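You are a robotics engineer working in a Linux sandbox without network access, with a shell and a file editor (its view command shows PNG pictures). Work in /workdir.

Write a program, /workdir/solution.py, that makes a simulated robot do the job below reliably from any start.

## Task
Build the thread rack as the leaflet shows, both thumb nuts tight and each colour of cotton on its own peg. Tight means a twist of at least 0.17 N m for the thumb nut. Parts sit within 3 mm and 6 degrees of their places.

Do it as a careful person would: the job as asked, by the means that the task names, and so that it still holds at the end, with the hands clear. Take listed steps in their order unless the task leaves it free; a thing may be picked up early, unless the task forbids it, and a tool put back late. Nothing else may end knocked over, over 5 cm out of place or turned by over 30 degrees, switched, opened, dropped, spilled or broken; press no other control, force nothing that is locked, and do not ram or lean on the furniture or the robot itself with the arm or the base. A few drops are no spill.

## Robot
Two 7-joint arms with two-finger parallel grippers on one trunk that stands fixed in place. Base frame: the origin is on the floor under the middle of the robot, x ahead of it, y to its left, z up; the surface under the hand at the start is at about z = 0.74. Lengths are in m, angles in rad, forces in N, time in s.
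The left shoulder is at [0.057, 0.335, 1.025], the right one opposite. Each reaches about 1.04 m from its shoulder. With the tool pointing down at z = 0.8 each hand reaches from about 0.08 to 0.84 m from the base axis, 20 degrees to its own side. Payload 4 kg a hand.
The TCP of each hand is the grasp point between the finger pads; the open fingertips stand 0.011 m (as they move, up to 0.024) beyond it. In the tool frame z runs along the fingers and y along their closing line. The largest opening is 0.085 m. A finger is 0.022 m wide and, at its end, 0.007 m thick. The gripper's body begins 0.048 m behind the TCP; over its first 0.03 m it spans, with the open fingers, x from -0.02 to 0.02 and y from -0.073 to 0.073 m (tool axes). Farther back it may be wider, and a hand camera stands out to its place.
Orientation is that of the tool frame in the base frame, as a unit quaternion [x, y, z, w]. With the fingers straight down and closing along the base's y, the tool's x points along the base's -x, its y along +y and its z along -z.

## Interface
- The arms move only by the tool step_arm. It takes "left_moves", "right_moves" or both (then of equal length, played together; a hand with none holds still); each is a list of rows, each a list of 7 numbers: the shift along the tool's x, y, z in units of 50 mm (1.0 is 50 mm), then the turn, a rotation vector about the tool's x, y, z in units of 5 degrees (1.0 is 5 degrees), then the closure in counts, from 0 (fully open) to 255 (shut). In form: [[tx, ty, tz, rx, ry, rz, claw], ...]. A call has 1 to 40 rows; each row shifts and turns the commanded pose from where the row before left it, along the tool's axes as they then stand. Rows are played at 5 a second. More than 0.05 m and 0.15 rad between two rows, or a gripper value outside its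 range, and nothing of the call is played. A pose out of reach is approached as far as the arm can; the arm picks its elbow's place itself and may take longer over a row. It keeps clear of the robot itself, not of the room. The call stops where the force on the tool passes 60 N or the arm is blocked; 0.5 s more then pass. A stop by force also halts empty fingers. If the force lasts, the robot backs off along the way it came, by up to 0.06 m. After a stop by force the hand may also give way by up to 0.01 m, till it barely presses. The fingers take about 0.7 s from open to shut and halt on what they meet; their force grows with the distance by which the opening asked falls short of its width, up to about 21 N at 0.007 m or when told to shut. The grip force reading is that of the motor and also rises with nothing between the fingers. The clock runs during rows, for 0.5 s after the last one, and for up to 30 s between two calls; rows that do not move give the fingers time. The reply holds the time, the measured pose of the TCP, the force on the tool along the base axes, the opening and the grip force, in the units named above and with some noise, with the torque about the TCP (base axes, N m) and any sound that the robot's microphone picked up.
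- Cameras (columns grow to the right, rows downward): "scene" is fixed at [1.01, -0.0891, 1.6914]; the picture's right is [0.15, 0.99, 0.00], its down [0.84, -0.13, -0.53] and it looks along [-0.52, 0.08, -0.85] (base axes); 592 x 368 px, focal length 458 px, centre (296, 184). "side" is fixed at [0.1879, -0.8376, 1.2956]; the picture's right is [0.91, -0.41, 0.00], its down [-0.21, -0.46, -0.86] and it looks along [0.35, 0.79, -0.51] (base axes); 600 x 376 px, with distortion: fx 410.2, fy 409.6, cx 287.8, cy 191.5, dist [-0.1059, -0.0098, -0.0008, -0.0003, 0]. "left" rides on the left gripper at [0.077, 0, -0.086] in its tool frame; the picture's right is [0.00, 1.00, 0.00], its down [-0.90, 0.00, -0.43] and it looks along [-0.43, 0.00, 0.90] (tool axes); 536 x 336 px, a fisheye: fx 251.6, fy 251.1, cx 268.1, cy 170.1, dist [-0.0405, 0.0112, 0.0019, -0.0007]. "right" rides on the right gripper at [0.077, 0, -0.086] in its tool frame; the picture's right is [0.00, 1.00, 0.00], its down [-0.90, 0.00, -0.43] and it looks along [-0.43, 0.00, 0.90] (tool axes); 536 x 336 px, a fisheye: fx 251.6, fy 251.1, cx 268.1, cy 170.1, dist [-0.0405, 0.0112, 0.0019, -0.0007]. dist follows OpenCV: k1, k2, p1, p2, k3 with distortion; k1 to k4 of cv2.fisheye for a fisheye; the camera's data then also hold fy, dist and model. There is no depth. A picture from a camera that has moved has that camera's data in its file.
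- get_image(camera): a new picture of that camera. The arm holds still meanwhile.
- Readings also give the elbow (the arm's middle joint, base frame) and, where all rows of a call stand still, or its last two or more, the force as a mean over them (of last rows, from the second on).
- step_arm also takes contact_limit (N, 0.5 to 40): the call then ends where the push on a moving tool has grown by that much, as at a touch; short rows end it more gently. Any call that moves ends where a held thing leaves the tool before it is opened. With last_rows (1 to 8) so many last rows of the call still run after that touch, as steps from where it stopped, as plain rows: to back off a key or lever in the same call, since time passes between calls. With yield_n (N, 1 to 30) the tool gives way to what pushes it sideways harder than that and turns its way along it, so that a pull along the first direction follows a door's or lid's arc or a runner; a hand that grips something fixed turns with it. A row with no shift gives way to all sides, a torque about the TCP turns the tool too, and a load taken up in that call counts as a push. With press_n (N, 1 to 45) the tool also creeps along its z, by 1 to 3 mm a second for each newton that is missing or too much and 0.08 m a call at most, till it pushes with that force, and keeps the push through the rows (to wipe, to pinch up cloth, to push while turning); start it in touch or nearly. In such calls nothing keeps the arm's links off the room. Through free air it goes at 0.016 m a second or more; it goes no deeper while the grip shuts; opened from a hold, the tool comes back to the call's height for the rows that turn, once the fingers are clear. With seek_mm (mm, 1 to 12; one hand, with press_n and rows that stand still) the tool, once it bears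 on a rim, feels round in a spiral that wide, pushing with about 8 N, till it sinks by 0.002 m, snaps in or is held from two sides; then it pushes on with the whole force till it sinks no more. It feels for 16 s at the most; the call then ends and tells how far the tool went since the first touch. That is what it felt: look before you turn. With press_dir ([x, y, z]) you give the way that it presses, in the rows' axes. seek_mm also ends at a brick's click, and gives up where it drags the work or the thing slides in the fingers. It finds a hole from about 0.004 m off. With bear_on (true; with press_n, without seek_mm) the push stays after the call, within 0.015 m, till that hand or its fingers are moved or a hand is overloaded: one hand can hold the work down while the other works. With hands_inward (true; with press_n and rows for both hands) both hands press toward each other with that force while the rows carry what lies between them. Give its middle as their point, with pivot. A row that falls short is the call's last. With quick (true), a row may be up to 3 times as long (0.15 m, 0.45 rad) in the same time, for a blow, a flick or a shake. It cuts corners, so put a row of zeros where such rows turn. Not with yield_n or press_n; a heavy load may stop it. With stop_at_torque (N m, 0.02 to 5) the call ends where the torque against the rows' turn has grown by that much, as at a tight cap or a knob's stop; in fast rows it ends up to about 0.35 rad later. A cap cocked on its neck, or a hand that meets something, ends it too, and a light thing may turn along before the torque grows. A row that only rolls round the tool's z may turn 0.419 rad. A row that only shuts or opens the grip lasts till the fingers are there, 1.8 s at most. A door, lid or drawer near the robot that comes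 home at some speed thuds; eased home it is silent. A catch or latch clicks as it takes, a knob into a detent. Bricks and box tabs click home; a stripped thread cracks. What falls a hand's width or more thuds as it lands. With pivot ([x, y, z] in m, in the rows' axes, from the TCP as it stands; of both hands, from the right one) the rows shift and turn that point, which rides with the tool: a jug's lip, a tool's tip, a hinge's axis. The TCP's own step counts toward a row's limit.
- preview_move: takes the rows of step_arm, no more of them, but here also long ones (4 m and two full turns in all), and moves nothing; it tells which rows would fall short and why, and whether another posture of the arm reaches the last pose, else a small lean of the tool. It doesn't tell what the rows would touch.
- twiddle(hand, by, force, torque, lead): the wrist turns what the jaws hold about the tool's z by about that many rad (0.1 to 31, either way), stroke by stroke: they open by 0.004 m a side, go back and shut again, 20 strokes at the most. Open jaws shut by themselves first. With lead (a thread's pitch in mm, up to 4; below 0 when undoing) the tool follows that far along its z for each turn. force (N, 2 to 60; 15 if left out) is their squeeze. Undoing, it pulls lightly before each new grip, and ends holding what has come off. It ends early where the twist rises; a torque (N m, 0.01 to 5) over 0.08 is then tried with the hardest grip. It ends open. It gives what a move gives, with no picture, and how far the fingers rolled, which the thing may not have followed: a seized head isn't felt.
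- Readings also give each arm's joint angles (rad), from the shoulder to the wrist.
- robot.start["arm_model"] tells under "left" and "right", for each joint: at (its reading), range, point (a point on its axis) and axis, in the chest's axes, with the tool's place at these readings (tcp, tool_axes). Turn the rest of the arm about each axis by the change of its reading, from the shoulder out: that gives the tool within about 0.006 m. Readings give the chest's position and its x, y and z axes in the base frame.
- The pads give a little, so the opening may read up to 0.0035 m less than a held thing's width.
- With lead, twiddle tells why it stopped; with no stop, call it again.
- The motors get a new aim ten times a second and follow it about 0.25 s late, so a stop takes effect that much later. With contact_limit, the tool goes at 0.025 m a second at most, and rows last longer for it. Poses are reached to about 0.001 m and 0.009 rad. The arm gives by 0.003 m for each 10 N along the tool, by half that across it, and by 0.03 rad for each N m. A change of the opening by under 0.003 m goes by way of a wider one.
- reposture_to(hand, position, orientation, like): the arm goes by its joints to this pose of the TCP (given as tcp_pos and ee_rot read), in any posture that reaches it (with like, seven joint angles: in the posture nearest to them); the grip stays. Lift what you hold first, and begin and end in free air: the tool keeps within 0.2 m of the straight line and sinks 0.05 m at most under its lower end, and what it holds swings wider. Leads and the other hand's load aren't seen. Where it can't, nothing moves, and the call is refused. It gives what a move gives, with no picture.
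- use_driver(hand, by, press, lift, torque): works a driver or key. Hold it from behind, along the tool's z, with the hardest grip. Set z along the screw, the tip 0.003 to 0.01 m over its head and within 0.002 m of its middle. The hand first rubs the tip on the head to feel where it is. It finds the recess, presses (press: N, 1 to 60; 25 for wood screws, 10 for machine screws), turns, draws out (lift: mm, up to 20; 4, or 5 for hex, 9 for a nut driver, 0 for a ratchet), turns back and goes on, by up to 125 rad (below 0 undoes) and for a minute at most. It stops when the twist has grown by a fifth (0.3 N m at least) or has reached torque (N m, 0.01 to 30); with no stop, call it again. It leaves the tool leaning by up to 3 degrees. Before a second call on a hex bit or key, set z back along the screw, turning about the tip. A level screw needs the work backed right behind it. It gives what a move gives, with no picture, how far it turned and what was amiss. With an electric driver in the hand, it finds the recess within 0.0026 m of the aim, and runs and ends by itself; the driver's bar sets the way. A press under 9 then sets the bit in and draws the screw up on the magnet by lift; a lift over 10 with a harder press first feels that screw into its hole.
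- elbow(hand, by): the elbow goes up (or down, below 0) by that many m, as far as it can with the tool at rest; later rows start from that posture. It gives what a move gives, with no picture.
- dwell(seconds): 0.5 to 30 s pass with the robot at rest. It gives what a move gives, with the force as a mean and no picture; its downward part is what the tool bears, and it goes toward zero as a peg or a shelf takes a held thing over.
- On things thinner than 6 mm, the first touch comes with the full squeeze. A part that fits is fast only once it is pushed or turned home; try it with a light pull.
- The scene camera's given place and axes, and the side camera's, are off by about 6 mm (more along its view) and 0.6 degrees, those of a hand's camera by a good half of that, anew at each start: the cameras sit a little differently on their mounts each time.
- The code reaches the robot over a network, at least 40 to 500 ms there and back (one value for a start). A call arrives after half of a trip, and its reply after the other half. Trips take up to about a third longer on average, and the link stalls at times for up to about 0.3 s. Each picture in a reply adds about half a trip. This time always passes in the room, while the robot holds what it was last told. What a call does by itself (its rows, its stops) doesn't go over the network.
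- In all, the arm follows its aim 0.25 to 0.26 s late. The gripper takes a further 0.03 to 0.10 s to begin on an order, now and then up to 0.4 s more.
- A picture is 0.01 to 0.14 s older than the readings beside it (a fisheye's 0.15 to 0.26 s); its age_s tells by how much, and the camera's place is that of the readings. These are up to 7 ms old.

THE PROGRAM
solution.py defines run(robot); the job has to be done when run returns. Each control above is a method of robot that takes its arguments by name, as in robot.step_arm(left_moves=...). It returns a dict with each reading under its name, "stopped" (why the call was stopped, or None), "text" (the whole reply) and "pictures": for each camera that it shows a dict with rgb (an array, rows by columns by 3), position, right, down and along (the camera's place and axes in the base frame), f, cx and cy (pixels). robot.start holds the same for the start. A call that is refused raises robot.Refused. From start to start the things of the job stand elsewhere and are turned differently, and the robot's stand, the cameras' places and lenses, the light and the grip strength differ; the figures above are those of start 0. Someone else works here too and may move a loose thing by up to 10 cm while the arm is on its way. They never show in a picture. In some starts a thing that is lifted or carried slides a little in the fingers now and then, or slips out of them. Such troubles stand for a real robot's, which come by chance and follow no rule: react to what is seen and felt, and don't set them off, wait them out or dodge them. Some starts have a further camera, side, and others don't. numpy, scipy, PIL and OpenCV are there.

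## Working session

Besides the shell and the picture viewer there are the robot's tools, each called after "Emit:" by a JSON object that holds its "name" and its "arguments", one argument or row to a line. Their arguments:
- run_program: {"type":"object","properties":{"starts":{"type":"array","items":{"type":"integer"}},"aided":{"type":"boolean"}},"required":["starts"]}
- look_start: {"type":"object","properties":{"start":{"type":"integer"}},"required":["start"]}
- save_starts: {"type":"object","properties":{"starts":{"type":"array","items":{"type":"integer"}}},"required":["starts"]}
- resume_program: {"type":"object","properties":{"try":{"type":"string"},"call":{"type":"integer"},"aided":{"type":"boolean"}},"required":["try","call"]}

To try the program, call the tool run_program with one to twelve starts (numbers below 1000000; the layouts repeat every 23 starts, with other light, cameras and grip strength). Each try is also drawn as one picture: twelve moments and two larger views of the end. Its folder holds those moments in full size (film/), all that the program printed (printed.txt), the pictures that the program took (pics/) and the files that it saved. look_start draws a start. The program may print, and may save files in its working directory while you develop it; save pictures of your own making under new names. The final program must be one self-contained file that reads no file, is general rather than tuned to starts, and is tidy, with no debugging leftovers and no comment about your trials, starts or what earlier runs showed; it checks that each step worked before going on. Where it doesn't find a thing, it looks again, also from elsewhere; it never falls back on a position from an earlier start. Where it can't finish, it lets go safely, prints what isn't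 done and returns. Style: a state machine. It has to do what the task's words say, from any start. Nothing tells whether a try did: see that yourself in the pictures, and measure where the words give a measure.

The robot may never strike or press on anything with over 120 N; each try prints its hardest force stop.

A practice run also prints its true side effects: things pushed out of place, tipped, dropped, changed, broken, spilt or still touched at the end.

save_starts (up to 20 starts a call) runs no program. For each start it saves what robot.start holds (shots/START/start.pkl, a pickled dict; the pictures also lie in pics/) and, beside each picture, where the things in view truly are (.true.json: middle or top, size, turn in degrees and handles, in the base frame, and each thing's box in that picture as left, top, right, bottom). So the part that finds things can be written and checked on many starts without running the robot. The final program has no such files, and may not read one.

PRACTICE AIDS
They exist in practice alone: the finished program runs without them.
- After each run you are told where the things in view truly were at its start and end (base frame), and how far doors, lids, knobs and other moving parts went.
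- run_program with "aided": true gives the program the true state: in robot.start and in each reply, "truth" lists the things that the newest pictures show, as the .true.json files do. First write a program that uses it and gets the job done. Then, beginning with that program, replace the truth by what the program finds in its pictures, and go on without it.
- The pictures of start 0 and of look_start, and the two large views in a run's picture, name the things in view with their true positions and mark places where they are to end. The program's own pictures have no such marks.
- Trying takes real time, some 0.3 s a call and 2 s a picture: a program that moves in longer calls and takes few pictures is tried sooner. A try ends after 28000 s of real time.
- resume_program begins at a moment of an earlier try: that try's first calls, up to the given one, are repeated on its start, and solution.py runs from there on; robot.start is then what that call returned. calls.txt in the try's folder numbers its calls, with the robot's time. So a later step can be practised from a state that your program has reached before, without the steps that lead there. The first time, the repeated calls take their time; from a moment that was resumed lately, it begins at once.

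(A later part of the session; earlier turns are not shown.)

```bash
cd /workdir && cat src/70_handling.py
```

```text
# ---------------------------------------------------------------- handling

TOUCH = 2.5


class Lost(Trouble):
    """A thing is not where it was thought to be."""

    def __init__(self, thing, why="is not where it was"):
        super().__init__(f"the {thing} {why}")
        self.thing = thing


def confirm(thing, views, others, prior=LEVEL, riders=()):
    """Whether the thing is still about where it was; if so, its pose is brought up to date."""
    before = [(part, part.pose) for part in (thing, *riders)]
    fit(thing, views, others, prior, riders=riders)
    note("confirm", thing, thing.score, thing.seen, deviation(before[0][1], thing.pose, shape=thing.shape))  # DBG
    if thing.score >= 0.28:
        return True
    for part, pose in before:
        part.pose = pose
    return False


def clear_of(hand, grasp, thing):
    """The lowest pose over the grasp at which the open hand is well clear of the thing."""
    poses = np.concatenate([hand.raised(backed_off(grasp)[None], lift) for lift in LIFTS[:8]])
    gaps, _ = hand.clearance(poses, hand.own_body(), Solids(thing.solids))
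    return poses[np.argmax(np.where(np.isfinite(hand.strain(poses)), np.minimum(gaps, 0.012), -1))]


def approach(hand, grasp, jaws, thing):
    """Takes the open hand to just over the thing."""
    hand.other.park()
    hand.claw = claw_for(jaws[1])
    hand.go(clear_of(hand, grasp, thing))


def reach_down(hand, grasp):
    """Lowers the open fingers round a thing; False if they meet something."""
    if not hand.is_at(backed_off(grasp), 8 * MM, 0.1):
        hand.go(backed_off(grasp))
    stopped = hand.follow([backed_off(grasp, 0.85 * HOVER), grasp], 5 * MM, contact_limit=4)
    note("down", stopped, deviation(grasp, hand.pose, grasp), hand.force)  # DBG
    if not stopped and not hand.is_at(grasp, 1.5 * MM, 0.015):
        hand.aim = hand.pose
        hand.follow([grasp], MM, contact_limit=4)
        note("  homed", deviation(grasp, hand.pose, grasp), hand.force)  # DBG
    return hand.is_at(grasp, 3 * MM)


def let_go(hand, jaws):
    """Opens the fingers and draws them back."""
    hand.set_opening(jaws[1])
    hand.load = None
    hand.follow([backed_off(hand.aim)], 8 * MM)


def is_gripping(hand, jaws):
    return -4 * MM < hand.opening - jaws[0] < 2 * MM


def take(move):
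    """Takes up the thing; False if it has shifted so that the grasp must be chosen anew."""
    hand, thing, rig = move.hand, move.thing, move.hand.rig
    grip = inverse(thing.pose) @ move.grasp
    approach(hand, move.grasp, move.jaws, thing)
    if not confirm(thing, [hand.look()], rig.things):
        raise Lost(thing)
    grasp = thing.pose @ grip
    if gap(grasp, move.grasp)[0] > 4 * MM or gap(grasp, move.grasp)[1] > 0.15:
        return False
    reached = reach_down(hand, grasp)
    if reached:
        hand.shut()
    note("shut", hand.opening / MM, hand.force)  # DBG
    if not reached or not is_gripping(hand, move.jaws):
        let_go(hand, move.jaws)
        raise Lost(thing, "could not be grasped")
    stray = inverse(hand.pose) @ grasp
    hold = frame(stray[:3, 3] * [1, 0, 1]) @ turn(rotation_vector(stray) * Y) @ inverse(grip)
    hand.load = Load(thing, move.jaws, hold, hand.pose[2, :3])
    rig.things.remove(thing)
    stopped = hand.follow([shifted(hand.aim, HOVER * Z)], 6 * MM)
    if stopped or not is_gripping(hand, move.jaws):
        raise Trouble(f"the {thing} did not come up: {stopped}")
    hand.look()
    return True


def attitude_for(hand, goal):
    """Which of the load's like attitudes at the goal suits the hand best, as it is held."""
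    load = hand.load
    options = Options(hand, load.thing, goal, load.grips)
    if not len(agree(options)[0]):
        return None
    return inverse(goal) @ options.best(0) @ load.hold


def lower(hand, target, marks):
    """Lowers the load through marks (height over the target, length of a row) till it touches; returns its height."""
    heights, steps = np.array(marks).T
    stopped = hand.follow([shifted(target, height * Z) for height in heights], steps, contact_limit=TOUCH)
    note("lower", stopped and stopped[:30], deviation(target, hand.pose), hand.force, hand.reading("torque") * 100)  # DBG
    if not is_gripping(hand, hand.load.jaws):
        raise Trouble(f"the {hand.load.thing} has left the fingers")
    return hand.pose[2, 3] - target[2, 3]


def release(hand):
    """Leaves the load where it is, and returns a view of it from above."""
    thing, jaws, grasp = hand.load.thing, hand.load.jaws, hand.pose
    thing.pose = grasp @ hand.load.hold
    hand.rig.things.append(thing)
    let_go(hand, jaws)
    clear = clear_of(hand, grasp, thing)
    if not hand.is_at(clear, 8 * MM, 0.1):
        hand.go(clear)
    return hand.look()


def nearest_rest(hand):
    """The nearest resting place at which the hand can leave its load, or None."""
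    load = hand.load
    places = resting_places(hand.rig, load.thing)
    cost = ease(hand, load.thing.shape, places, load.grips) + 5 * np.linalg.norm(places[:, :3, 3] - hand.pose[:3, 3], axis=1)
    return next((place for place in places[np.argsort(cost)[:40]] if attitude_for(hand, place) is not None), None)


def set_down(hand, place):
    """Sets the load down at a resting place."""
    thing, attitude = hand.load.thing, attitude_for(hand, place)
    if attitude is None:
        raise Trouble(f"the {thing} cannot be set down as it is held")
    hand.go(shifted(place @ attitude @ inverse(hand.load.hold), 0.03 * Z))
    hand.look()
    lower(hand, place @ attitude @ inverse(hand.load.hold), [(0.025, 4 * MM), (4 * MM, 4 * MM), (-5 * MM, MM)])
    view = release(hand)
    thing.pose = place @ attitude
    if not confirm(thing, [view], hand.rig.things):
        raise Lost(thing)


# ---------------------------------------------------------------- the rack

# How far a part may sit from where it was last seen: millimetres and radians in its own axes.
PLAY = {SIDE: ((0.5, 0.5, 0.1), (0.001, 0.01, 0.004)), RAIL: ((1, 0.7, 0.3), (0.01, 0.003, 0.006)),
        BAR: ((1.5, 0.7, 0.3), (0.01, 0.003, 0.006)), REEL: ((1, 1, 0.5), (0.02, 0.02, 0.01)),
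        NUT: ((1, 1, 2), (0.02, 0.02, 0.01))}
SEATING = ((2, 2, 4), (0.04, 0.04, 0.02))


class Rack:
    """The steps of the leaflet, and the parts that stand so far."""

    def __init__(self, rig):
        self.rig, self.steps, self.views = rig, leaflet_steps(), []

    def resting_on(self, step):
        return [other.part for other in self.steps if other.part and step in other.below and len(other.below) == 1]

    def refit(self, step, freedom, reaches=(3, 2)):
        part, before = step.part, step.part.pose
        fit(part, self.views, self.rig.things, leeway(*freedom, part.pose, part.centre), reaches, self.resting_on(step))
        note("  refit", step.name, part.score, part.seen, deviation(before, part.pose, before), "off", step.misses(part.pose).ravel() / MM)  # DBG

    def locate(self, views, step):
        """Finds the rack as a whole in the views, and then the parts that this step rests on."""
        self.views = views
        base, *riders = [other.part for other in self.steps if other.part]
        if not confirm(base, views, self.rig.things, leeway((3, 3, 1e-3), (1e-5, 1e-5, 0.02)), riders):
            raise Lost(base)
        for below in step.below:
            if below.part is not base:
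                self.refit(below, PLAY[below.shape])

    def sits(self, step, least):
        """Whether the newest views show the step's part in its place, with at least this score."""
        part = step.part
        astray = fit(Thing(part.shape, part.pose), self.views, [other for other in self.rig.things if other is not part],
                     leeway(*SEATING, part.pose, part.centre))
        self.refit(step, PLAY[step.shape])
        note("  astray", astray.score, step.misses(astray.pose).ravel() / MM)  # DBG
        if astray.score > part.score + 0.05 and not step.is_met_by(astray.pose):
            return False
        return part.score >= least and step.is_met_by(part.pose)

    def accept(self, step, thing, views, least):
        """Counts the thing as part of the rack if the views show it in its place; a nut may still stand high."""
        self.locate(views, step)
        before, step.part = thing.pose, thing
        thing.pose = step.goal @ frame((step.shape is NUT) * np.clip(step.misses(before)[0, 2], 0, 6 * MM) * Z)
        thing.placed = self.sits(step, least)
        if not thing.placed:
            step.part, thing.pose = None, before
        return thing.placed

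    def review(self, views):
        """Brings every part's pose up to date; returns the steps whose parts are plainly out of place."""
        self.locate(views, self.steps[0])
        return [step for step in self.steps[1:] if step.part and not self.sits(step, 0.28) and step.part.seen > 80]


class Fitting:
    """Feels a load into its place, end by end, with light pecks where the opening is likeliest to be."""

    OVER, STROKE, CAUGHT, PECKS = 3 * MM, 9 * MM, 2.5 * MM, 24
    GRID = np.stack(np.meshgrid(*[np.arange(-4, 4.1, 0.25)] * 2, indexing="ij"), axis=-1)

    def __init__(self, rack, hand, step):
        self.rack, self.hand, self.step, self.joint = rack, hand, step, JOINTS[step.shape]
        self.attitude, self.depth = attitude_for(hand, step.goal), self.joint.depth * MM
        if self.attitude is None:
            raise Trouble(f"the {step.name} cannot go into its place as it is held")
        near_camera = (self.attitude @ inverse(hand.load.hold) @ frame(0.01 * X))[:3, 3]
        self.order = np.argsort(np.linalg.norm(self.joint.ends * MM - near_camera, axis=1))
        self.ends = self.joint.ends[self.order] * MM
        self.along = unit(self.ends[-1] - self.ends[0])
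        spread = np.sum(self.GRID ** 2, axis=-1)
        self.beliefs = [np.exp(-spread / 1.3) + 0.05 * np.exp(-spread / 6) for _ in self.ends]

    def tool_pose(self, offsets):
        """The tool's pose at which the ends stand so far from their places."""
        ends = self.ends + offsets
        tilted = frame(ends[0]) @ turn(np.cross(self.along, unit(ends[-1] - ends[0]))) @ frame(-self.ends[0])
        return self.step.goal @ tilted @ self.attitude @ inverse(self.hand.load.hold)

    def at_heights(self, offsets, heights):
        return self.tool_pose(np.c_[offsets[:, :2], np.broadcast_to(heights, len(offsets))])

    def look(self):
        """Where the ends stand, by a new picture."""
        hand = self.hand
        if not is_gripping(hand, hand.load.jaws):
            raise Trouble(f"the {hand.load.thing} has left the fingers")
        self.rack.locate([*self.rack.views[-1:], hand.look()], self.step)
        return self.step.misses(hand.load.thing.pose)[self.order]

    def hover(self):
        """Brings the load to just over its place, the first end lowest."""
        hand, level, self.rack.views = self.hand, 0 * self.ends, []
        heights = self.depth + self.STROKE * np.arange(len(self.ends))
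        hand.go(hand.raised(self.at_heights(level, heights)[None], 0.03)[0])
        self.look()
        hand.follow([self.at_heights(level, heights + 8 * MM)], 5 * MM, contact_limit=TOUCH)
        return self.look()

    def peck(self, end, offsets):
        """Tries to get this end in, while the ends before it stay in; returns where they all stand then."""
        hand, window, belief = self.hand, np.array(self.joint.windows[end]), self.beliefs[end]
        inset = self.joint.insets[end] * MM * self.along * (1 if end == 0 else -1)
        chance = ndimage.gaussian_filter(belief, 0.6 * window / 0.25, mode="constant")
        aims = offsets.copy()
        aims[end:] = inset + np.r_[self.GRID.reshape(-1, 2)[chance.argmax()], 0] * MM
        aims += ((aims[end] - aims) @ self.along)[:, None] * self.along
        over = self.depth + self.OVER + self.STROKE * np.maximum(np.arange(len(aims)) - end, -1)
        hand.follow([self.at_heights(offsets, over), self.at_heights(aims, over)], 2 * MM, contact_limit=10)
        stopped = hand.follow([self.at_heights(aims, over - self.STROKE * (np.arange(len(aims)) >= end))], 0.8 * MM,
                              contact_limit=5 if len(aims) == 1 else 3)
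        offsets = self.look()
        note("PECK", self.step.name, end, aims[end, :2] / MM, "->", offsets.ravel() / MM, "stop" if stopped else "free", hand.force)  # DBG
        if offsets[end, 2] > self.depth - self.CAUGHT:
            belief *= 1 - 0.9 * np.exp(-np.sum(((self.GRID - (offsets[end] - inset)[:2] / MM) / window) ** 2, axis=-1) ** 2)
        return offsets

    def push_home(self, offsets):
        for _ in range(4):
            self.hand.follow([self.at_heights(offsets, height) for height in (min(offsets[:, 2].min(), 3 * MM), -1.5 * MM)],
                             np.array([3 * MM, MM]), contact_limit=8)
            offsets = self.look()
            note("HOME", self.step.name, offsets.ravel() / MM, self.hand.force)  # DBG
            if offsets[:, 2].max() < 2 * MM:
                return
        raise Trouble(f"the {self.step.name} does not go all the way in")

    def run(self):
        offsets = self.hover()
        for _ in range(self.PECKS):
            outside = np.flatnonzero(offsets[:, 2] > self.depth - self.CAUGHT)
            if not len(outside):
                return None if self.step.shape is NUT else self.push_home(offsets)
            offsets = self.peck(outside[0], offsets)
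        raise Trouble(f"the {self.step.name} did not find its place")


# ---------------------------------------------------------------- screwing

NUT_JAWS, THREAD = np.array([26, 35]) * MM, 1 * MM
SNUG, TIGHT = 0.15, 0.27


@dataclass
class Stroke:
    """A clockwise turn of a hand round the stud: its grip on the nut, and the angles that it passes."""
    cost: float
    hand: Hand
    nut: Thing
    grip: np.ndarray
    angles: np.ndarray

    def poses(self, angles):
        """The tool's poses at these angles, going down with the thread."""
        return [level_frame(self.nut.pose[:3, 3] + THREAD * (angle - self.angles[0]) / (2 * np.pi) * Z, angle) @ self.grip
                for angle in angles]

    def reached(self):
        """The angle at which the hand stands."""
        middle = self.angles.mean()
        return middle + wrapped(yaw_of(self.hand.pose @ inverse(self.grip)) - middle)

    @property
    def brisk(self):
        """How fast the hand may turn: fastest where only its wrist rolls."""
        return dict(turning=0.38, quick=True) if tilt_of(self.grip) > 3.1 else {}

    def turn_nut(self, opening, torque, angles, **pace):
        """Grips the nut and turns it; returns the angle turned, and whether the torque ended the stroke."""
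        hand = self.hand
        hand.claw = claw_for(opening)
        stopped = hand.follow(self.poses(angles[1:]), rest=0, wait=1, stop_at_torque=torque, **pace)
        note("turned", torque, stopped and stopped[:90], hand.opening / MM, hand.force, hand.reading("torque") * 100, np.degrees(self.angles[0] - self.reached()), hand.rig.reply.get("sound"))  # DBG
        if not is_gripping(hand, NUT_JAWS) or stopped and "torque" not in stopped:
            raise Trouble(f"the {self.nut} could not be turned: {stopped}")
        return self.angles[0] - self.reached(), bool(stopped)

    def swing_back(self):
        hand = self.hand
        hand.claw = claw_for(NUT_JAWS[1])
        angles = np.linspace(self.reached(), self.angles[0], len(self.angles))
        if hand.follow(self.poses(angles), wait=1, **self.brisk):
            raise Trouble(f"the {hand.name} hand was stopped as it swung back")


def strokes_of(hand, step):
    """For each slant of the tool, the longest strokes that the hand can make round the step's stud."""
    grips = grips_of(NUT)
    grips = grips[grips.jaws[:, 1] > NUT_JAWS[1] - MM]
    slants = np.round(np.degrees(np.arctan2(grips.poses[:, 0, 2], -grips.poses[:, 2, 2])))
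    grips = grips[np.concatenate([np.flatnonzero(slants == slant)[np.argsort(grips.costs[slants == slant])[:3]]
                                  for slant in np.unique(slants[np.abs(slants) < 80])])]
    options = Options(hand, step.part, frame(step.goal[:3, 3]), grips)
    options.weigh(*np.nonzero(~options.exact), whole=True)
    for grip, hold, poses, costs in zip(grips.poses, grips.costs, options.poses, options.cost):
        rolls = hand.posture(poses)[2]
        for first in np.flatnonzero(np.isfinite(costs)):
            turns = (first - np.arange(NUT.turns)) % NUT.turns
            smooth = np.isfinite(costs[turns[1:]]) & (np.abs(np.diff(rolls[turns])) < 0.6)
            for count in range(2, 2 + int(np.cumprod(smooth).sum())):
                angles = (first - np.arange(count)) * 2 * np.pi / NUT.turns
                yield Stroke(hold + costs[turns[:count]].max() + 10 / np.ptp(angles), hand, step.part, grip, angles)
```

```bash
cd /workdir && cat src/80_job.py
```

```text
# ---------------------------------------------------------------- the job

KIT = {SIDE: 2, RAIL: 3, BAR: 1, REEL: 12, NUT: 2}
LOOKOUTS = ((0.6, 0.36), (0.1, 0.56), (-0.3, 0.62), (-0.7, 0.45), (0.0, 0.36))
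PATIENCE = 8


class Job:
    """The state machine: each state is a method that returns the next state, or None at the end."""

    def __init__(self, robot):
        self.rig = Rig(robot)
        self.rack = Rack(self.rig)
        self.step, self.move, self.stroke = self.rack.steps[0], None, None
        self.views, self.last_seen = [], None

    def run(self, state=None):
        state = state or self.unfold
        while state:
            self.snapshot(state)  # DBG
            try:
                state = state()
            except Trouble as trouble:
                state = self.recovery(trouble)

    # getting to know the table

    def unfold(self):
        """Brings both arms up and out to the sides, elbows up."""
        for hand in self.rig.hands:
            hand.follow(hand.raised(hand.aim[None], 1.15 - hand.aim[2, 3]))
        for hand in self.rig.hands:
            hand.reposture(hand.berth)
        return self.look_round

    def look_round(self):
        """Finds the large things from high up."""
        rig, again = self.rig, self.step.failures
        rig.floor = TABLE + 0.25
        for hand in rig.hands:
            for bearing, distance in LOOKOUTS:
                hand.go(hand.stance((bearing + 0.15 * np.sin(2 * again)) * np.sign(hand.shoulder[1]), distance, 1.16, 0.5))
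                self.views.append(hand.look())
            hand.park()
        rig.things = find_layout(self.views)
        if not rig.all(BASE) or len(rig.all(BOARD)) < 2 and again < 2:
            raise Trouble("the base and the kit's boards were not all found")
        self.step.part = rig.all(BASE)[0]
        self.step.part.placed = True
        rig.floor = TABLE + (0.04 if len(rig.all(SIDE)) == 2 else 0.15)
        return self.survey

    def tour(self, points, distance=0.27):
        """Views of the points, each by the hand that it suits; views of the same point differ."""
        views = []
        owners = [min(self.rig.hands, key=lambda hand: hand.handicap(point) + 0.3 * (not hand.other.is_parked)) for point in points]
        for hand in sorted(self.rig.hands, key=lambda hand: hand.is_parked):
            views += self.visit(hand, [point for point, owner in zip(points, owners) if owner is hand], distance)
        return views

    def visit(self, hand, points, distance):
        """Views of the points by one hand; a point that it cannot get at is left out."""
        views, earlier = [], []
        for point in points:
            hand.other.park()
            pose = hand.outlook(point, distance, [pose for seen, pose in earlier if np.allclose(seen, point)])
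            if pose is not None:
                earlier.append((point, pose))
                try:
                    hand.go(pose)
                except Blocked as blocked:
                    note("visit", blocked)  # DBG
                    continue
                views.append(hand.look())
        return views

    def survey(self):
        """Calibrates the cameras on the base and the boards, and finds all the parts."""
        rig = self.rig
        corners = np.vstack([apply(thing.pose, thing.shape.corners) for thing in rig.all(BASE, BOARD)])
        points, views = raster(area_round(corners, 0), 0.15), []
        owners = [min(rig.hands, key=lambda hand: hand.handicap(point)) for point in points]
        for hand in rig.hands[::-1]:
            views += self.visit(hand, [self.step.part.centre] * 6 + [point for point, owner in zip(points, owners) if owner is hand], 0.27)
        adjust(rig.all(BASE, BOARD, SIDE), self.views + views, rig.things)
        balance(views, rig.things)
        rig.things += find_pins(views, rig.things)
        rig.area = area_round(corners, 0.11)
        self.take_stock(views, rig.area)
        rig.ground = Delaunay([thing.centre[:2] for thing in rig.things])
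        rig.floor, self.views, self.step.done = TABLE, [], True
        return self.choose

    def missing(self):
        held = [hand.load.thing.shape for hand in self.rig.hands if hand.load]
        counts = {shape: count - len(self.rig.all(shape)) - held.count(shape) for shape, count in KIT.items()}
        return {shape: count for shape, count in counts.items() if count}

    def take_stock(self, views, area, doubtful=True):
        """Strikes off the loose parts that the views no longer show, and finds the missing ones in the area."""
        rig, sweep = self.rig, Sweep(views, area)
        for thing in rig.all(*KIT):
            near = [view for view in views_on(thing.centre, views, 4) if np.linalg.norm(view.pose[:3, 3] - thing.centre) < 0.35]
            if not thing.placed and len(near) > 1 and not confirm(thing, near, rig.things) and thing.seen > 60:
                rig.things.remove(thing)
        for shape, count in self.missing().items():
            found = find(shape, count, sweep, rig.things, doubtful)
            rig.things += found
            note("found", shape.name, count, [(round(t.score, 2), (t.centre / MM).astype(int).tolist(), int(np.degrees(tilt_of(t.pose)))) for t in found])  # DBG
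        named = {reel.colour for reel in rig.all(REEL)}
        name_colours([reel for reel in rig.all(REEL) if not reel.colour], [name for name in COTTONS if name not in named],
                     views, rig.things)

    def search_near(self):
        """Looks for what is missing round the place where it was last seen."""
        centre = np.r_[self.last_seen[:2], TABLE + 0.02]
        views = self.tour([centre + 0.07 * heading(self.step.failures + 2 * np.pi * index / 6) for index in range(6)])
        self.take_stock(views, Solid(frame(centre), np.array([0.2, 0.2, 0.1])), doubtful=False)
        self.views = views
        return self.search_all if self.missing() else self.choose

    def search_all(self):
        """Looks for what is missing all over the table, from other places each time."""
        area = self.rig.area
        points = raster(Solid(area.pose, area.half - 0.06), 0.17) + 0.04 * heading(2.4 * self.step.failures)
        self.take_stock(self.views + self.tour(points), Solid(area.pose, area.half + 0.1))
        self.views = []
        return self.choose

    def search_base(self):
        """Finds the rack again after it has been moved."""
        rig, base = self.rig, self.rack.steps[0].part
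        riders = [thing for thing in rig.things if thing.placed and thing is not base]
        others = [thing for thing in rig.things if not thing.placed]
        rig.floor = TABLE + 0.16
        views = self.tour([base.centre] * 4, 0.4)
        rig.floor = TABLE
        sweep = Sweep(views, Solid(frame(base.centre), np.array([0.3, 0.3, 0.1])), 3 * MM)
        trials = [Thing(BASE, base.pose), *sweep.propose(BASE, RESTS[BASE][0], 5)]
        found = best_of([fit(trial, views, others, LEVEL) for trial in trials], 1, [], 0.3)
        if not found:
            raise Lost(base)
        change = found[0].pose @ inverse(base.pose)
        for part in (base, *riders):
            part.pose = change @ part.pose
        return self.place if self.move and self.move.hand.load else self.choose

    # building

    def choose(self):
        """Takes the first step of the leaflet that is not done."""
        self.step = next((step for step in self.rack.steps if not step.done), self.rack.steps[-1])
        if self.step.inspect_first or self.step.done:
            return self.inspect
        return self.start_screwing if self.step.part else self.plan

    def inspect(self):
        """Looks the rack over from several sides, and takes up again a step whose part is out of place."""
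        steps = self.rack.steps
        points = [apply(side.goal, np.array([0, y, z]) * MM) for side in steps[1:3]
                  for y, z in ((STUD_Y, POST_TOP), (STUD_Y, POST_TOP), STEPS[1])]
        for step in self.rack.review(self.tour(points, 0.24))[::-1]:
            step.done = False
            if any(other.part and step in other.below for other in steps):
                print(f"The {step.name} is out of place under other parts.")
                return self.finish
            thing = step.part
            step.part, thing.placed = None, False
            raise Lost(thing, "is out of place")
        self.step.inspect_first = False
        return self.finish if self.step.done else self.choose

    def plan(self):
        step = self.step
        things = [thing for thing in self.rig.all(step.shape) if not thing.placed and thing.colour == step.colour]
        if not things:
            raise Missing(f"no {step.name} is in sight")
        self.move = plan(self.rig, things, step.goal)
        if self.move is None:
            raise Missing(f"no way was found to carry the {step.name}")
        note("plan", step.name, self.move.hand.name, self.move.cost, "pitch", np.degrees(np.pi - tilt_of(self.move.grasp)), "grip", (inverse(self.move.thing.pose) @ self.move.grasp)[:3, 3] / MM, "from", self.move.thing.centre / MM, "stop", None if self.move.stop is None else self.move.stop[:3, 3] / MM)  # DBG
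        return self.pick

    def pick(self):
        if not take(self.move):
            return self.plan
        if self.step.shape is NUT and self.move.hand.load.has_slid:
            raise Trouble("the thumb nut has slid in the fingers")
        return self.place if self.move.stop is None else self.stop_over

    def stop_over(self):
        """Sets the part down so that it can be taken in a better hold."""
        set_down(self.move.hand, self.move.stop)
        self.step.failures += 0.5
        return self.plan

    def place(self):
        Fitting(self.rack, self.move.hand, self.step).run()
        return self.check

    def check(self):
        """Lets go of the part and sees that it sits in its place."""
        rack, step, thing = self.rack, self.step, self.move.thing
        if not (rack.accept(step, thing, [release(self.move.hand)], 0.45)
                or rack.accept(step, thing, self.tour([thing.centre] * 3), 0.33)):
            raise Lost(thing, "does not sit in its place")
        step.done = step.shape is not NUT
        return self.choose

    def start_screwing(self):
        """Chooses how to turn the nut, and takes the open fingers down round it."""
        step = self.step
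        stroke = cheapest(stroke for hand in self.rig.hands for stroke in strokes_of(hand, step))
        if stroke is None:
            raise Trouble(f"no hand can turn the {step.name}")
        hand, first = stroke.hand, stroke.angles[:1]
        note("stroke", hand.name, stroke.cost, np.degrees(stroke.angles[[0, -1]]), "pitch", np.degrees(np.pi - tilt_of(stroke.grip)), stroke.grip[:3, 3] / MM)  # DBG
        approach(hand, stroke.poses(first)[0], NUT_JAWS, step.part)
        self.rack.locate([hand.look()], step)
        self.stroke = stroke
        if not reach_down(hand, stroke.poses(first)[0]):
            raise Trouble(f"the fingers did not get round the {step.name}")
        return self.run_down

    def nut_height(self):
        """How far the nut stands over the tie bar, by a new picture."""
        self.rack.locate([self.stroke.hand.look()], self.step)
        self.rack.refit(self.step, PLAY[NUT])
        return self.step.misses(self.step.part.pose)[0, 2]

    def run_down(self):
        """Runs the nut down its thread with a light grip."""
        stroke, turned, looked = self.stroke, 0.0, 0.0
        while turned < 18 * np.pi:
            angle, resisted = stroke.turn_nut(NUT_JAWS[0] - 4 * MM, SNUG, stroke.angles, **stroke.brisk)
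            stroke.swing_back()
            turned += max(angle, 0.5)
            if resisted or turned > looked + 4:
                looked = turned
                if self.nut_height() < (2 if resisted or turned > 15 * np.pi else 0.8) * MM:
                    return self.tighten
        raise Trouble(f"the {self.step.name} does not go down")

    def tighten(self):
        """Turns the nut slowly with a firm grip; it is tight once it resists a fresh grip from the start."""
        stroke, turned, resisted_before = self.stroke, 0.0, False
        while turned < 4 * np.pi:
            angle, resisted = stroke.turn_nut(0, TIGHT - 0.02 * min(self.step.failures, 3), stroke.angles[:10], turning=0.07)
            if resisted and resisted_before and angle < 0.7:
                self.step.done = True
                return self.leave_nut
            stroke.swing_back()
            turned, resisted_before = turned + max(angle, 1), resisted
        raise Trouble(f"the {self.step.name} turns without getting tight")

    def leave_nut(self):
        stroke, self.stroke = self.stroke, None
        let_go(stroke.hand, NUT_JAWS)
        return self.choose

    # troubles, and the end

    def recovery(self, trouble):
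        """The state that deals with a trouble."""
        print(f"{self.step.name}: {trouble}")
        self.step.failures += 1
        if self.step.failures > PATIENCE:
            return self.finish
        if not self.rack.steps[0].done:
            return self.look_round
        if self.stroke:
            return self.leave_nut
        hand = self.move and self.move.hand
        if hand and hand.load and not is_gripping(hand, hand.load.jaws):
            self.last_seen, hand.load = apply(hand.pose @ hand.load.hold, hand.load.thing.shape.middle), None
            return self.search_near
        if isinstance(trouble, Lost) and trouble.thing.shape is BASE:
            return self.search_base
        if hand and hand.load:
            return self.unload
        if isinstance(trouble, Lost):
            self.rig.things.remove(trouble.thing)
            self.last_seen = trouble.thing.centre
            return self.search_near
        return self.search_all if isinstance(trouble, Missing) else self.choose

    def unload(self):
        """Sets down the part that could not be placed, so that it can be taken anew."""
        hand = self.move.hand
        place = nearest_rest(hand)
        if place is None:
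            raise Trouble(f"there is nowhere to set the {hand.load.thing} down")
        set_down(hand, place)
        return self.choose

    def finish(self):
        """Takes the hands clear and tells how the job stands."""
        for hand in self.rig.hands:
            try:
                hand.park()
            except Trouble as trouble:
                print(trouble)
        left = [step.name for step in self.rack.steps if not step.done]
        print("Not done: " + ", ".join(left) if left else "The rack is built and both thumb nuts are tight.")
        return None


def run(robot):
    Job(robot).run()
```

```bash
cd /workdir && cat src/30_vision.py src/32_search.py src/34_finding.py
```

```text
# ---------------------------------------------------------------- pictures

MOUNT = frame_zx((0.077, 0, -0.086), (-0.43, 0, 0.9028), Y)


class Camera:
    """A hand camera; its mount and the colour that it gives to the boards are learnt from its pictures."""

    def __init__(self):
        self.mount, self.board = MOUNT, None


class View:
    """One picture of a hand camera."""

    def __init__(self, picture, camera, opening):
        left, _, right = np.linalg.svd(np.array([picture["right"], picture["down"], picture["along"]]).T)
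        self.tool = frame(picture["position"], left @ right) @ inverse(MOUNT)
        self.camera, self.rgb = camera, np.ascontiguousarray(picture["rgb"], np.uint8)
        self.focal = np.array([picture["f"], picture.get("fy", picture["f"])])
        self.centre = np.array([picture["cx"], picture["cy"]])
        self.lens = [*picture["dist"][::-1], 1.0]
        self.fingers, self.load = Solids(finger_solids(opening) + PALM), Solids([])

    @property
    def pose(self):
        return self.tool @ self.camera.mount

    def project(self, points):
        pose = self.pose
        local = (points - pose[:3, 3]) @ pose[:3, :3]
        radius = np.hypot(local[..., 0], local[..., 1]) + 1e-12
        angle = np.minimum(np.arctan2(radius, local[..., 2]), 1.5)
        scale = angle * np.polyval(self.lens, angle ** 2) / radius
        return local[..., :2] * scale[..., None] * self.focal + self.centre

    def free(self):
        """The pixels inside the lens's circle that the hand and its load leave free."""
        (height, width), stride = self.rgb.shape[:2], 4
        pixels = np.stack(np.meshgrid(np.arange(0, width, stride), np.arange(0, height, stride)), -1) + stride / 2
        plane = ((pixels - self.centre) / self.focal).reshape(-1, 2)
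        bent = np.linalg.norm(plane, axis=1)
        angles = np.linspace(0, 1.5, 60)
        angle = np.interp(bent, angles * np.polyval(self.lens, angles ** 2), angles)
        far = apply(self.camera.mount, np.c_[unit(plane) * np.sin(angle)[:, None], np.cos(angle)])
        eye = self.camera.mount[:3, 3]
        free = (bent * self.focal[0] < width / 2 - 8) & ~self.fingers.hide(eye, far, 4 * MM)
        free &= ~self.load.hide(eye, far, 2 * MM)
        return cv2.resize(free.reshape(pixels.shape[:2]).astype(np.uint8), (width, height),
                          interpolation=cv2.INTER_NEAREST)

    def sample(self, pixels, image=None):
        image = self.rgb if image is None else image
        return cv2.remap(image, pixels.astype(np.float32), None, cv2.INTER_LINEAR)

    def frames(self, pixels, margin=5):
        """Whether the pixels lie inside the picture and the lens's circle."""
        height, width = self.rgb.shape[:2]
        return ((np.linalg.norm(pixels - self.centre, axis=-1) < width / 2 - 4 - margin)
                & (pixels[..., 1] > margin) & (pixels[..., 1] < height - 1 - margin))

    def shows(self, points, hiders=None):
        eye = self.pose[:3, 3]
        local, own_eye = apply(inverse(self.tool), points), self.camera.mount[:3, 3]
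        shown = self.frames(self.project(points)) & ~self.fingers.hide(own_eye, local, 1 * MM)
        shown &= ~self.load.hide(own_eye, local, 1.5 * MM)
        return shown if hiders is None else shown & ~hiders.hide(eye, points)


# ---------------------------------------------------------------- fitting a model to edges

PEAKS = 4


class Trace:
    """The edges that one picture shows near the outline of one thing."""

    def __init__(self, view, thing, hiders, reach):
        self.view, self.thing = view, thing
        pose = view.pose
        eye = pose[:3, 3]
        points, directions = thing.shape.outline(apply(inverse(thing.pose), eye))
        points, directions = apply(thing.pose, points), directions @ thing.pose[:3, :3].T
        sideways = np.cross(unit(points - eye), directions)
        keep = view.shows(points, hiders) & (np.linalg.norm(sideways, axis=1) > 0.3)
        points, directions, sideways = points[keep], directions[keep], unit(sideways[keep])
        self.points, self.count = points, len(points)
        if not self.count:
            return
        self.pixels = view.project(points)
        tangent = unit(view.project(points + 1e-5 * directions) - self.pixels)
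        self.normal = tangent[:, ::-1] * [-1, 1]
        rate = np.sum((view.project(points + 1e-5 * sideways) - self.pixels) * self.normal, axis=1) / 1e-5
        self.pull = rate[:, None] * sideways
        self.find_peaks(tangent, reach)

    def by_thing(self, centre):
        """How far each point moves in the picture as the thing shifts, or turns about the centre."""
        return np.c_[self.pull, np.cross(self.points - centre, self.pull)]

    def by_camera(self):
        pose = self.view.pose
        return -self.by_thing(pose[:3, 3]) @ np.kron(np.eye(2), pose[:3, :3])

    def find_peaks(self, tangent, reach):
        """The strongest steps of colour across each point of the outline, to a part of a pixel."""
        offsets = np.arange(-reach - 2, reach + 2.1, 0.5)
        line = self.pixels[:, None] + offsets[:, None] * self.normal[:, None]
        lanes = [self.view.sample(line + lane * tangent[:, None]).astype(np.float32) for lane in (-1, 0, 1)]
        profile = sum(lanes) / 3
        step = np.linalg.norm(ndimage.gaussian_filter1d(profile, 1.3, axis=1, order=1), axis=2) * 2
        slant = np.linalg.norm(ndimage.gaussian_filter1d(lanes[2] - lanes[0], 1.3, axis=1), axis=2) / 2
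        level = ndimage.uniform_filter1d(profile.mean(axis=2), 7, axis=1) + 25
        before, here, after = step[:, 2:-4], step[:, 3:-3], step[:, 4:-2]
        contrast = np.maximum(here - slant[:, 3:-3], 0) / level[:, 3:-3] * ((here > before) & (here >= after))
        exact = offsets[3:-3] + 0.25 * (before - after) / np.minimum(before - 2 * here + after, -1e-6)
        best = np.argsort(-contrast, axis=1)[:, :PEAKS]
        contrast = np.take_along_axis(contrast, best, axis=1)
        self.offsets = np.clip(np.take_along_axis(exact, best, axis=1), -reach - 2, reach + 2)
        self.strength = contrast ** 2 / (contrast ** 2 + 0.05 ** 2)


def hiders_of(thing, others):
    return Solids([solid for other in others if other is not thing
                   and np.linalg.norm(other.centre - thing.centre) < other.shape.size + thing.shape.size + 0.15
                   for solid in other.solids])


def traces_of(thing, views, others, reach):
    hiders = hiders_of(thing, others)
    traces = [Trace(view, thing, hiders, reach) for view in views]
    return [trace for trace in traces if trace.count >= 5]


def nudge(things, centre, change):
    """Moves things by a small shift and a small turn about the centre."""
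    for thing in things:
        thing.pose = frame(centre + change[:3]) @ turn(change[3:]) @ frame(-centre) @ thing.pose


def descend(slopes, traces, prior, so_far, reach):
    """The change that draws the outlines on to the edges, which are weighed ever more sharply; and its score."""
    offsets, strength = np.vstack([trace.offsets for trace in traces]), np.vstack([trace.strength for trace in traces])
    change = np.zeros(slopes.shape[1])
    for blur in np.geomspace(reach / 2, max(reach / 5, 0.55), 10):
        belief = strength * np.exp(-0.5 * ((offsets - (slopes @ change)[:, None]) / blur) ** 2)
        belief /= (belief.sum(axis=1, keepdims=True) + 0.15) * max(blur, 1.0) ** 2
        change = np.linalg.solve(slopes.T @ (slopes * belief.sum(axis=1, keepdims=True)) + prior,
                                 slopes.T @ np.sum(belief * offsets, axis=1) - prior @ so_far)
    support = strength * np.exp(-0.5 * ((offsets - (slopes @ change)[:, None]) / 0.8) ** 2)
    return change, float(support.max(axis=1).sum() / (len(support) + 10))


def leeway(millimetres, radians, pose=np.eye(4), centre=None):
    """A prior that allows such shifts along, and turns about, the pose's axes; for changes about the centre."""
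    lever = np.zeros(3) if centre is None else pose[:3, 3] - centre
    to_own = np.kron(np.eye(2), pose[:3, :3].T) @ np.block([[np.eye(3), np.cross(np.eye(3), lever).T],
                                                            [np.zeros((3, 3)), np.eye(3)]])
    return to_own.T @ np.diag(1 / np.r_[np.array(millimetres) * MM, radians] ** 2) @ to_own


FREE = leeway((10, 10, 10), (0.3, 0.3, 0.3))
LEVEL = leeway((10, 10, 1e-3), (1e-5, 1e-5, 0.3))


def fit(thing, views, others=(), prior=FREE, reaches=(6, 3, 2), riders=()):
    """Fits the thing's pose, with what rides on it, to the pictures, and scores how well they bear it out."""
    so_far, thing.score, thing.seen = np.zeros(6), 0.0, 0
    for reach in reaches:
        traces = [trace for part in (thing, *riders) for trace in traces_of(part, views, others, reach)]
        if not traces:
            break
        centre = thing.centre
        slopes = np.vstack([trace.by_thing(centre) for trace in traces])
        change, thing.score = descend(slopes, traces, prior, so_far, reach)
        nudge((thing, *riders), centre, change)
        so_far, thing.seen = so_far + change, len(slopes)
    return thing


def adjust(things, views, others=(), reaches=(3, 2, 2)):
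    """Fits the things' poses and the cameras' mounts together."""
    cameras = list({id(view.camera): view.camera for view in views}.values())
    size = 6 * (len(things) + len(cameras))
    prior = block_diag(*[LEVEL if thing.shape in (BASE, BOARD) else FREE for thing in things], *[FREE] * len(cameras))
    for reach in reaches:
        traces = [trace for thing in things for trace in traces_of(thing, views, others, reach)]
        slopes = np.zeros((sum(trace.count for trace in traces), size))
        row = 0
        for trace in traces:
            own, lens = things.index(trace.thing), len(things) + cameras.index(trace.view.camera)
            slopes[row:row + trace.count, 6 * own:6 * own + 6] = trace.by_thing(trace.thing.centre)
            slopes[row:row + trace.count, 6 * lens:6 * lens + 6] = trace.by_camera()
            row += trace.count
        change = descend(slopes, traces, prior, np.zeros(size), reach)[0].reshape(-1, 6)
        for thing, part in zip(things, change):
            nudge([thing], thing.centre, part)
        for camera, part in zip(cameras, change[len(things):]):
            camera.mount = camera.mount @ frame(part[:3]) @ turn(part[3:])


# ---------------------------------------------------------------- searching

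LOGARITHM = np.log(np.arange(256) + 25).astype(np.float32)
LAYER, BINS = 4 * MM, 8


class Sweep:
    """The edges of many pictures laid on level planes: they add up only at their true height."""

    def __init__(self, views, area, pitch=2 * MM):
        self.views, self.pitch, self.layers = views, pitch, {}
        self.cells = 8 * np.ceil(area.half[:2] / pitch / 4).astype(int)
        self.origin = area.pose @ frame([*(-self.cells * pitch / 2), -area.pose[2, 3]])

    def laid(self, view, height):
        """The part of the plane that a view covers: its window, its edges and their weight."""
        eye = apply(inverse(self.origin), view.pose[:3, 3])
        above = eye[2] - height
        first = np.clip(np.floor((eye[:2] - 2 * above) / self.pitch / 8), 0, self.cells // 8).astype(int)
        last = np.clip(np.ceil((eye[:2] + 2 * above) / self.pitch / 8), 0, self.cells // 8).astype(int)
        if above < 0.05 or np.any(last <= first):
            return None
        xs, ys = ((8 * np.arange(first[k] - 1, last[k] + 1) + 3.5) * self.pitch for k in (0, 1))
        points = np.stack([*np.meshgrid(xs, ys, indexing="ij"), np.full((len(xs), len(ys)), height)], axis=-1)
        distance = np.linalg.norm(points - eye, axis=-1)
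        coarse = np.dstack([view.project(apply(self.origin, points)), above ** 2 / (distance ** 2 + 0.15 ** 2) ** 2 / 6])
        fine = cv2.resize(coarse.astype(np.float32), None, fx=8, fy=8, interpolation=cv2.INTER_LINEAR)[8:-8, 8:-8]
        pixels = np.ascontiguousarray(fine[..., :2])
        weight = cv2.erode(view.sample(pixels, view.free), np.ones((3, 3), np.uint8)) * fine[..., 2]
        image = cv2.GaussianBlur(cv2.LUT(view.sample(pixels), LOGARITHM), (3, 3), 0.6)
        dx, dy = cv2.Scharr(image, -1, 0, 1, scale=1 / 32), cv2.Scharr(image, -1, 1, 0, scale=1 / 32)
        ones = np.ones((1, 3), np.float32)
        cosine, sine = cv2.transform(dx * dx - dy * dy, ones), cv2.transform(2 * dx * dy, ones)
        scale = weight / (cv2.magnitude(cosine, sine) + 0.07 ** 2)
        return np.s_[8 * first[0]:8 * last[0], 8 * first[1]:8 * last[1]], cosine * scale, sine * scale, weight

    def layer(self, index):
        """For each direction across an edge, how clearly the plane shows one (-7 to 7)."""
        if index not in self.layers:
            sums = np.zeros((3, *self.cells), np.float32)
            for view in self.views:
                window, *maps = self.laid(view, TABLE + index * LAYER) or (None,)
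                for total, part in zip(sums, maps):
                    total[window] += part
            cosine, sine = 7 * sums[:2] / (sums[2] + 0.1)
            self.layers[index] = np.array([np.rint(np.cos(angle) * cosine + np.sin(angle) * sine)
                                           for angle in 2 * np.pi * np.arange(BINS) / BINS], np.int8)
        return self.layers[index]

    def match(self, points, directions):
        """The mean evidence for these edges, for each shift of them that keeps their middle in the area."""
        cells = np.rint(points[:, :2] / self.pitch).astype(int).tolist()
        layers = np.rint((points[:, 2] - TABLE) / LAYER).astype(int).tolist()
        bins = (np.rint(np.arctan2(directions[:, 0], -directions[:, 1]) / np.pi * BINS).astype(int) % BINS).tolist()
        total, (rows, columns) = np.zeros(self.cells, np.int16), self.cells
        for first in range(0, len(cells), 18):
            part = np.zeros(self.cells, np.int8)
            for (x, y), layer, direction in itertools.islice(zip(cells, layers, bins), first, first + 18):
                if abs(x) < rows and abs(y) < columns:
                    part[max(-x, 0):rows - max(x, 0), max(-y, 0):columns - max(y, 0)] += \
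                        self.layer(layer)[direction, max(x, 0):rows + min(x, 0), max(y, 0):columns + min(y, 0)]
            total += part
        return total

    def propose(self, shape, rest, count):
        """The best poses of a shape that lies in this way, whatever its place and heading."""
        rest = shifted(rest, -apply(rest, shape.middle) * [1, 1, 0])
        points, directions = shape.outline(apply(inverse(rest), [1e-3, 2e-3, 50]))
        points, directions = apply(rest, points), directions @ rest[:3, :3].T
        usable = (np.abs(directions[:, 2]) < 0.9) & (points[:, 2] > TABLE + 3 * MM)
        lengthwise = np.abs(directions[:, 0]) > 0.7
        groups = [np.flatnonzero(usable & kind) for kind in (lengthwise, ~lengthwise)]
        chosen = np.concatenate([np.resize(group[spread_out(points[group] * [1, 1, 0], 36, MM)], 36)
                                 for group in groups if len(group)])
        points, directions = points[chosen], directions[chosen]
        circle = 2 * np.pi / (shape.turns if abs(rest[2, 2]) > 0.999 else 1)
        steps = 1 if circle < 1 else int(np.ceil(circle * shape.size / self.pitch / 1.8))
        best, yaws = np.full(self.cells, -1, np.int16), np.zeros(self.cells, np.float32)
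        for yaw in np.arange(steps) * circle / steps:
            axes = turn(yaw * Z)[:3, :3]
            total = self.match(points @ axes.T, directions @ axes.T)
            np.putmask(yaws, total > best, yaw)
            np.maximum(best, total, out=best)
        smooth = cv2.GaussianBlur(best.astype(np.float32), (3, 3), 0.4)
        peaks = np.argwhere((smooth == cv2.dilate(smooth, np.ones((7, 7), np.uint8))) & (best > 0))
        peaks = peaks[np.argsort(-best[tuple(peaks.T)])[:count]]
        return [Thing(shape, self.origin @ level_frame([*(peak * self.pitch), 0], yaws[tuple(peak)]) @ rest)
                for peak in peaks]


def spread_out(points, count, spacing):
    """Indices of up to so many points that lie well apart."""
    chosen, distance = [], np.full(len(points), np.inf)
    while len(chosen) < count and distance.max() > spacing:
        chosen.append(np.argmax(distance))
        distance = np.minimum(distance, np.linalg.norm(points - points[chosen[-1]], axis=1))
    return np.array(chosen)



def overlap(one, other, share=0.04):
    """Whether two things would stand in the same place."""
    if np.linalg.norm(one.centre - other.centre) > one.shape.size + other.shape.size:
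        return False
    if len(one.shape.core) > len(other.shape.core):
        one, other = other, one
    inside = apply(inverse(other.pose) @ one.pose, one.shape.core)
    return np.mean(other.shape.body.distance(as_balls(inside)) < 0) > share


def behind(thing, other):
    x, _, z = apply(inverse(other.pose), thing.centre)
    return other.shape is LEAFLET and abs(x) < 0.21 and z < 0


def best_of(candidates, count, known, least):
    """The best candidates that stand clear of one another and of the known things."""
    chosen = []
    for candidate in sorted(candidates, key=lambda thing: -thing.score):
        if len(chosen) < count and candidate.score >= least \
                and not any(overlap(candidate, other) for other in [*known, *chosen]):
            chosen.append(candidate)
    return chosen


def find_layout(views):
    """The leaflet, the base, the boards and the sides in their slots, as far as distant views show them."""
    sweep, found = Sweep(views, box((120, 1150), (-1000, 1000), (0, 1)), 4 * MM), []
    for shape, count in ((LEAFLET, 1), (BASE, 1), (BOARD, 2)):
        candidates = [fit(thing, views, found, LEVEL, (6, 4, 3))
                      for thing in sweep.propose(shape, RESTS[shape][0], 5 * count)]
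        found += best_of(candidates, count, found, 0.38)
    if found:
        adjust(found, views, found, (4, 3, 2))
    slots = [board.pose @ end @ level_frame((x * MM, 0, 6 * MM), yaw) for board in found if board.shape is BOARD
             for end in BOARD.symmetries for x in KIT_SLOTS for yaw in (0, np.pi)]
    return found + best_of([fit(Thing(SIDE, pose), views, found, LEVEL, (4, 3, 2)) for pose in slots], 2, [], 0.3)


def area_round(points, margin):
    """The smallest level rectangle round the points, widened by the margin, with its x the long way."""
    centre, size, degrees = cv2.minAreaRect(np.asarray(points)[:, :2].astype(np.float32, order="C"))
    pose = level_frame([*centre, TABLE + 0.02], np.radians(degrees) + (size[1] > size[0]) * np.pi / 2)
    return Solid(pose, np.array([max(size) / 2 + margin, min(size) / 2 + margin, 0.1]))


def raster(area, spacing):
    """Points that cover the area, row by row to and fro."""
    xs, ys = (np.linspace(-half, half, 2 + int(2 * half / spacing)) for half in area.half[:2])
    return apply(area.pose, [(x, y, 0) for row, x in enumerate(xs) for y in (ys[::-1] if row % 2 else ys)])


def views_on(point, views, count):
    """The views that show the point best."""
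    def remoteness(view):
        pixel = view.project(point)
        if not view.frames(pixel, 12) or not view.free[int(pixel[1]), int(pixel[0])]:
            return np.inf
        return np.linalg.norm(view.pose[:3, 3] - point)

    return [view for view in sorted(views, key=remoteness)[:count] if remoteness(view) < np.inf]


def underside(thing, others):
    """The thing's gap to whatever is nearest, the table included; below 0 where it cuts into something."""
    points = apply(thing.pose, np.vstack([thing.shape.corners, thing.shape.edges[:, :3]]))
    near = Solids([solid for other in others if other is not thing for solid in other.solids])
    return min(points[:, 2].min() - TABLE, near.distance(as_balls(points)).min())


def settle(thing, views, others):
    """Sets the thing squarely on the table, a board or the base, if the pictures bear that out as well."""
    up = thing.pose[2, :3]
    square = np.round(up) if thing.shape.turns < 24 or abs(up[2]) > 0.5 else unit(up * [1, 1, 0])
    if up @ square < np.cos(0.12) or np.linalg.norm(square) > 1.01:
        return thing
    level = Thing(thing.shape, thing.pose)
    nudge([level], level.centre, np.r_[0, 0, 0, np.cross(thing.pose[:3, :3] @ square, Z)])
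    heights = TABLE + np.array([*LEVELS, 6] if thing.shape is SIDE else LEVELS) * MM
    lowest = apply(level.pose, thing.shape.corners)[:, 2].min()
    height = heights[np.argmin(np.abs(heights - lowest))]
    if abs(height - lowest) < 2.5 * MM:
        level.pose = thing.shape.resting(level.pose, height)
        fit(level, views, [other for other in others if other is not thing], LEVEL, (2, 2))
        if level.score > thing.score - 0.04:
            thing.pose, thing.score = level.pose, level.score
    return thing


def hollow(nut, views, others):
    """From 1 where the nut's hole shows dark as it should to -1 where it does not; 0 where it faces away."""
    contrasts = []
    for view in views:
        hole, collar = (colours_of(nut, np.c_[radius * MM * AROUND, np.tile(-Z, (16, 1))], view, others)
                        for radius in (1, 5.5))
        if len(hole) and len(collar):
            contrasts.append(np.median(collar) - np.median(hole))
    return np.clip(np.median(contrasts) / 0.2 - 1, -1, 1) if contrasts else 0.0


def tumbled(nut, views, others):
    """The nut in the attitude that suits the pictures best: its outline alone says little about that."""
    trials = [Thing(NUT, frame(nut.centre) @ attitude @ frame(-NUT.middle))
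              for attitude in orientations(np.arange(5) * np.pi / 5, 8, 1)]
    best = max((fit(trial, views, others, reaches=(3, 2)) for trial in [*trials, Thing(NUT, nut.pose)]),
               key=lambda trial: trial.score + 0.2 * hollow(trial, views, others))
    return settle(fit(best, views, others, reaches=(2, 2)), views, others)


def find_pins(views, known):
    """The pins on one half of the board that has no slots."""
    return best_of([fit(Thing(PINS, board.pose @ end), views_on(apply(board.pose @ end, PINS.middle), views, 8), known, LEVEL, (2,))
                    for board in known if board.shape is BOARD for end in BOARD.symmetries], 1, [], 0.3)


def find(shape, count, sweep, known, doubtful=True):
    """Up to so many things of this shape; the likelier ways of lying are tried first."""
    candidates, sure = [], []
    for rest in RESTS[shape]:
        fresh = (thing for thing in sweep.propose(shape, rest, 30 + 5 * count)
                 if not any(overlap(thing, other, 0.25) or behind(thing, other) for other in known + sure))
        for thing in itertools.islice(fresh, 4 + count - len(sure)):
            views = views_on(thing.centre, sweep.views, 6)
            if fit(thing, views, known, reaches=(4, 2)).score < 0.3 or not looks_right(thing, views, known):
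                continue
            if shape is not NUT:
                candidates.append(settle(fit(thing, views, known, reaches=(3, 2)), views, known))
            elif not any(overlap(thing, other) for other in candidates):
                candidates.append(tumbled(thing, views, known))
        candidates = [thing for thing in candidates if abs(underside(thing, known)) < 3.5 * MM]
        sure = best_of(candidates, count, known, 0.42 if shape is NUT else 0.52)
        if len(sure) == count:
            break
    return best_of(candidates, count, known, 0.3) if doubtful else sure
```

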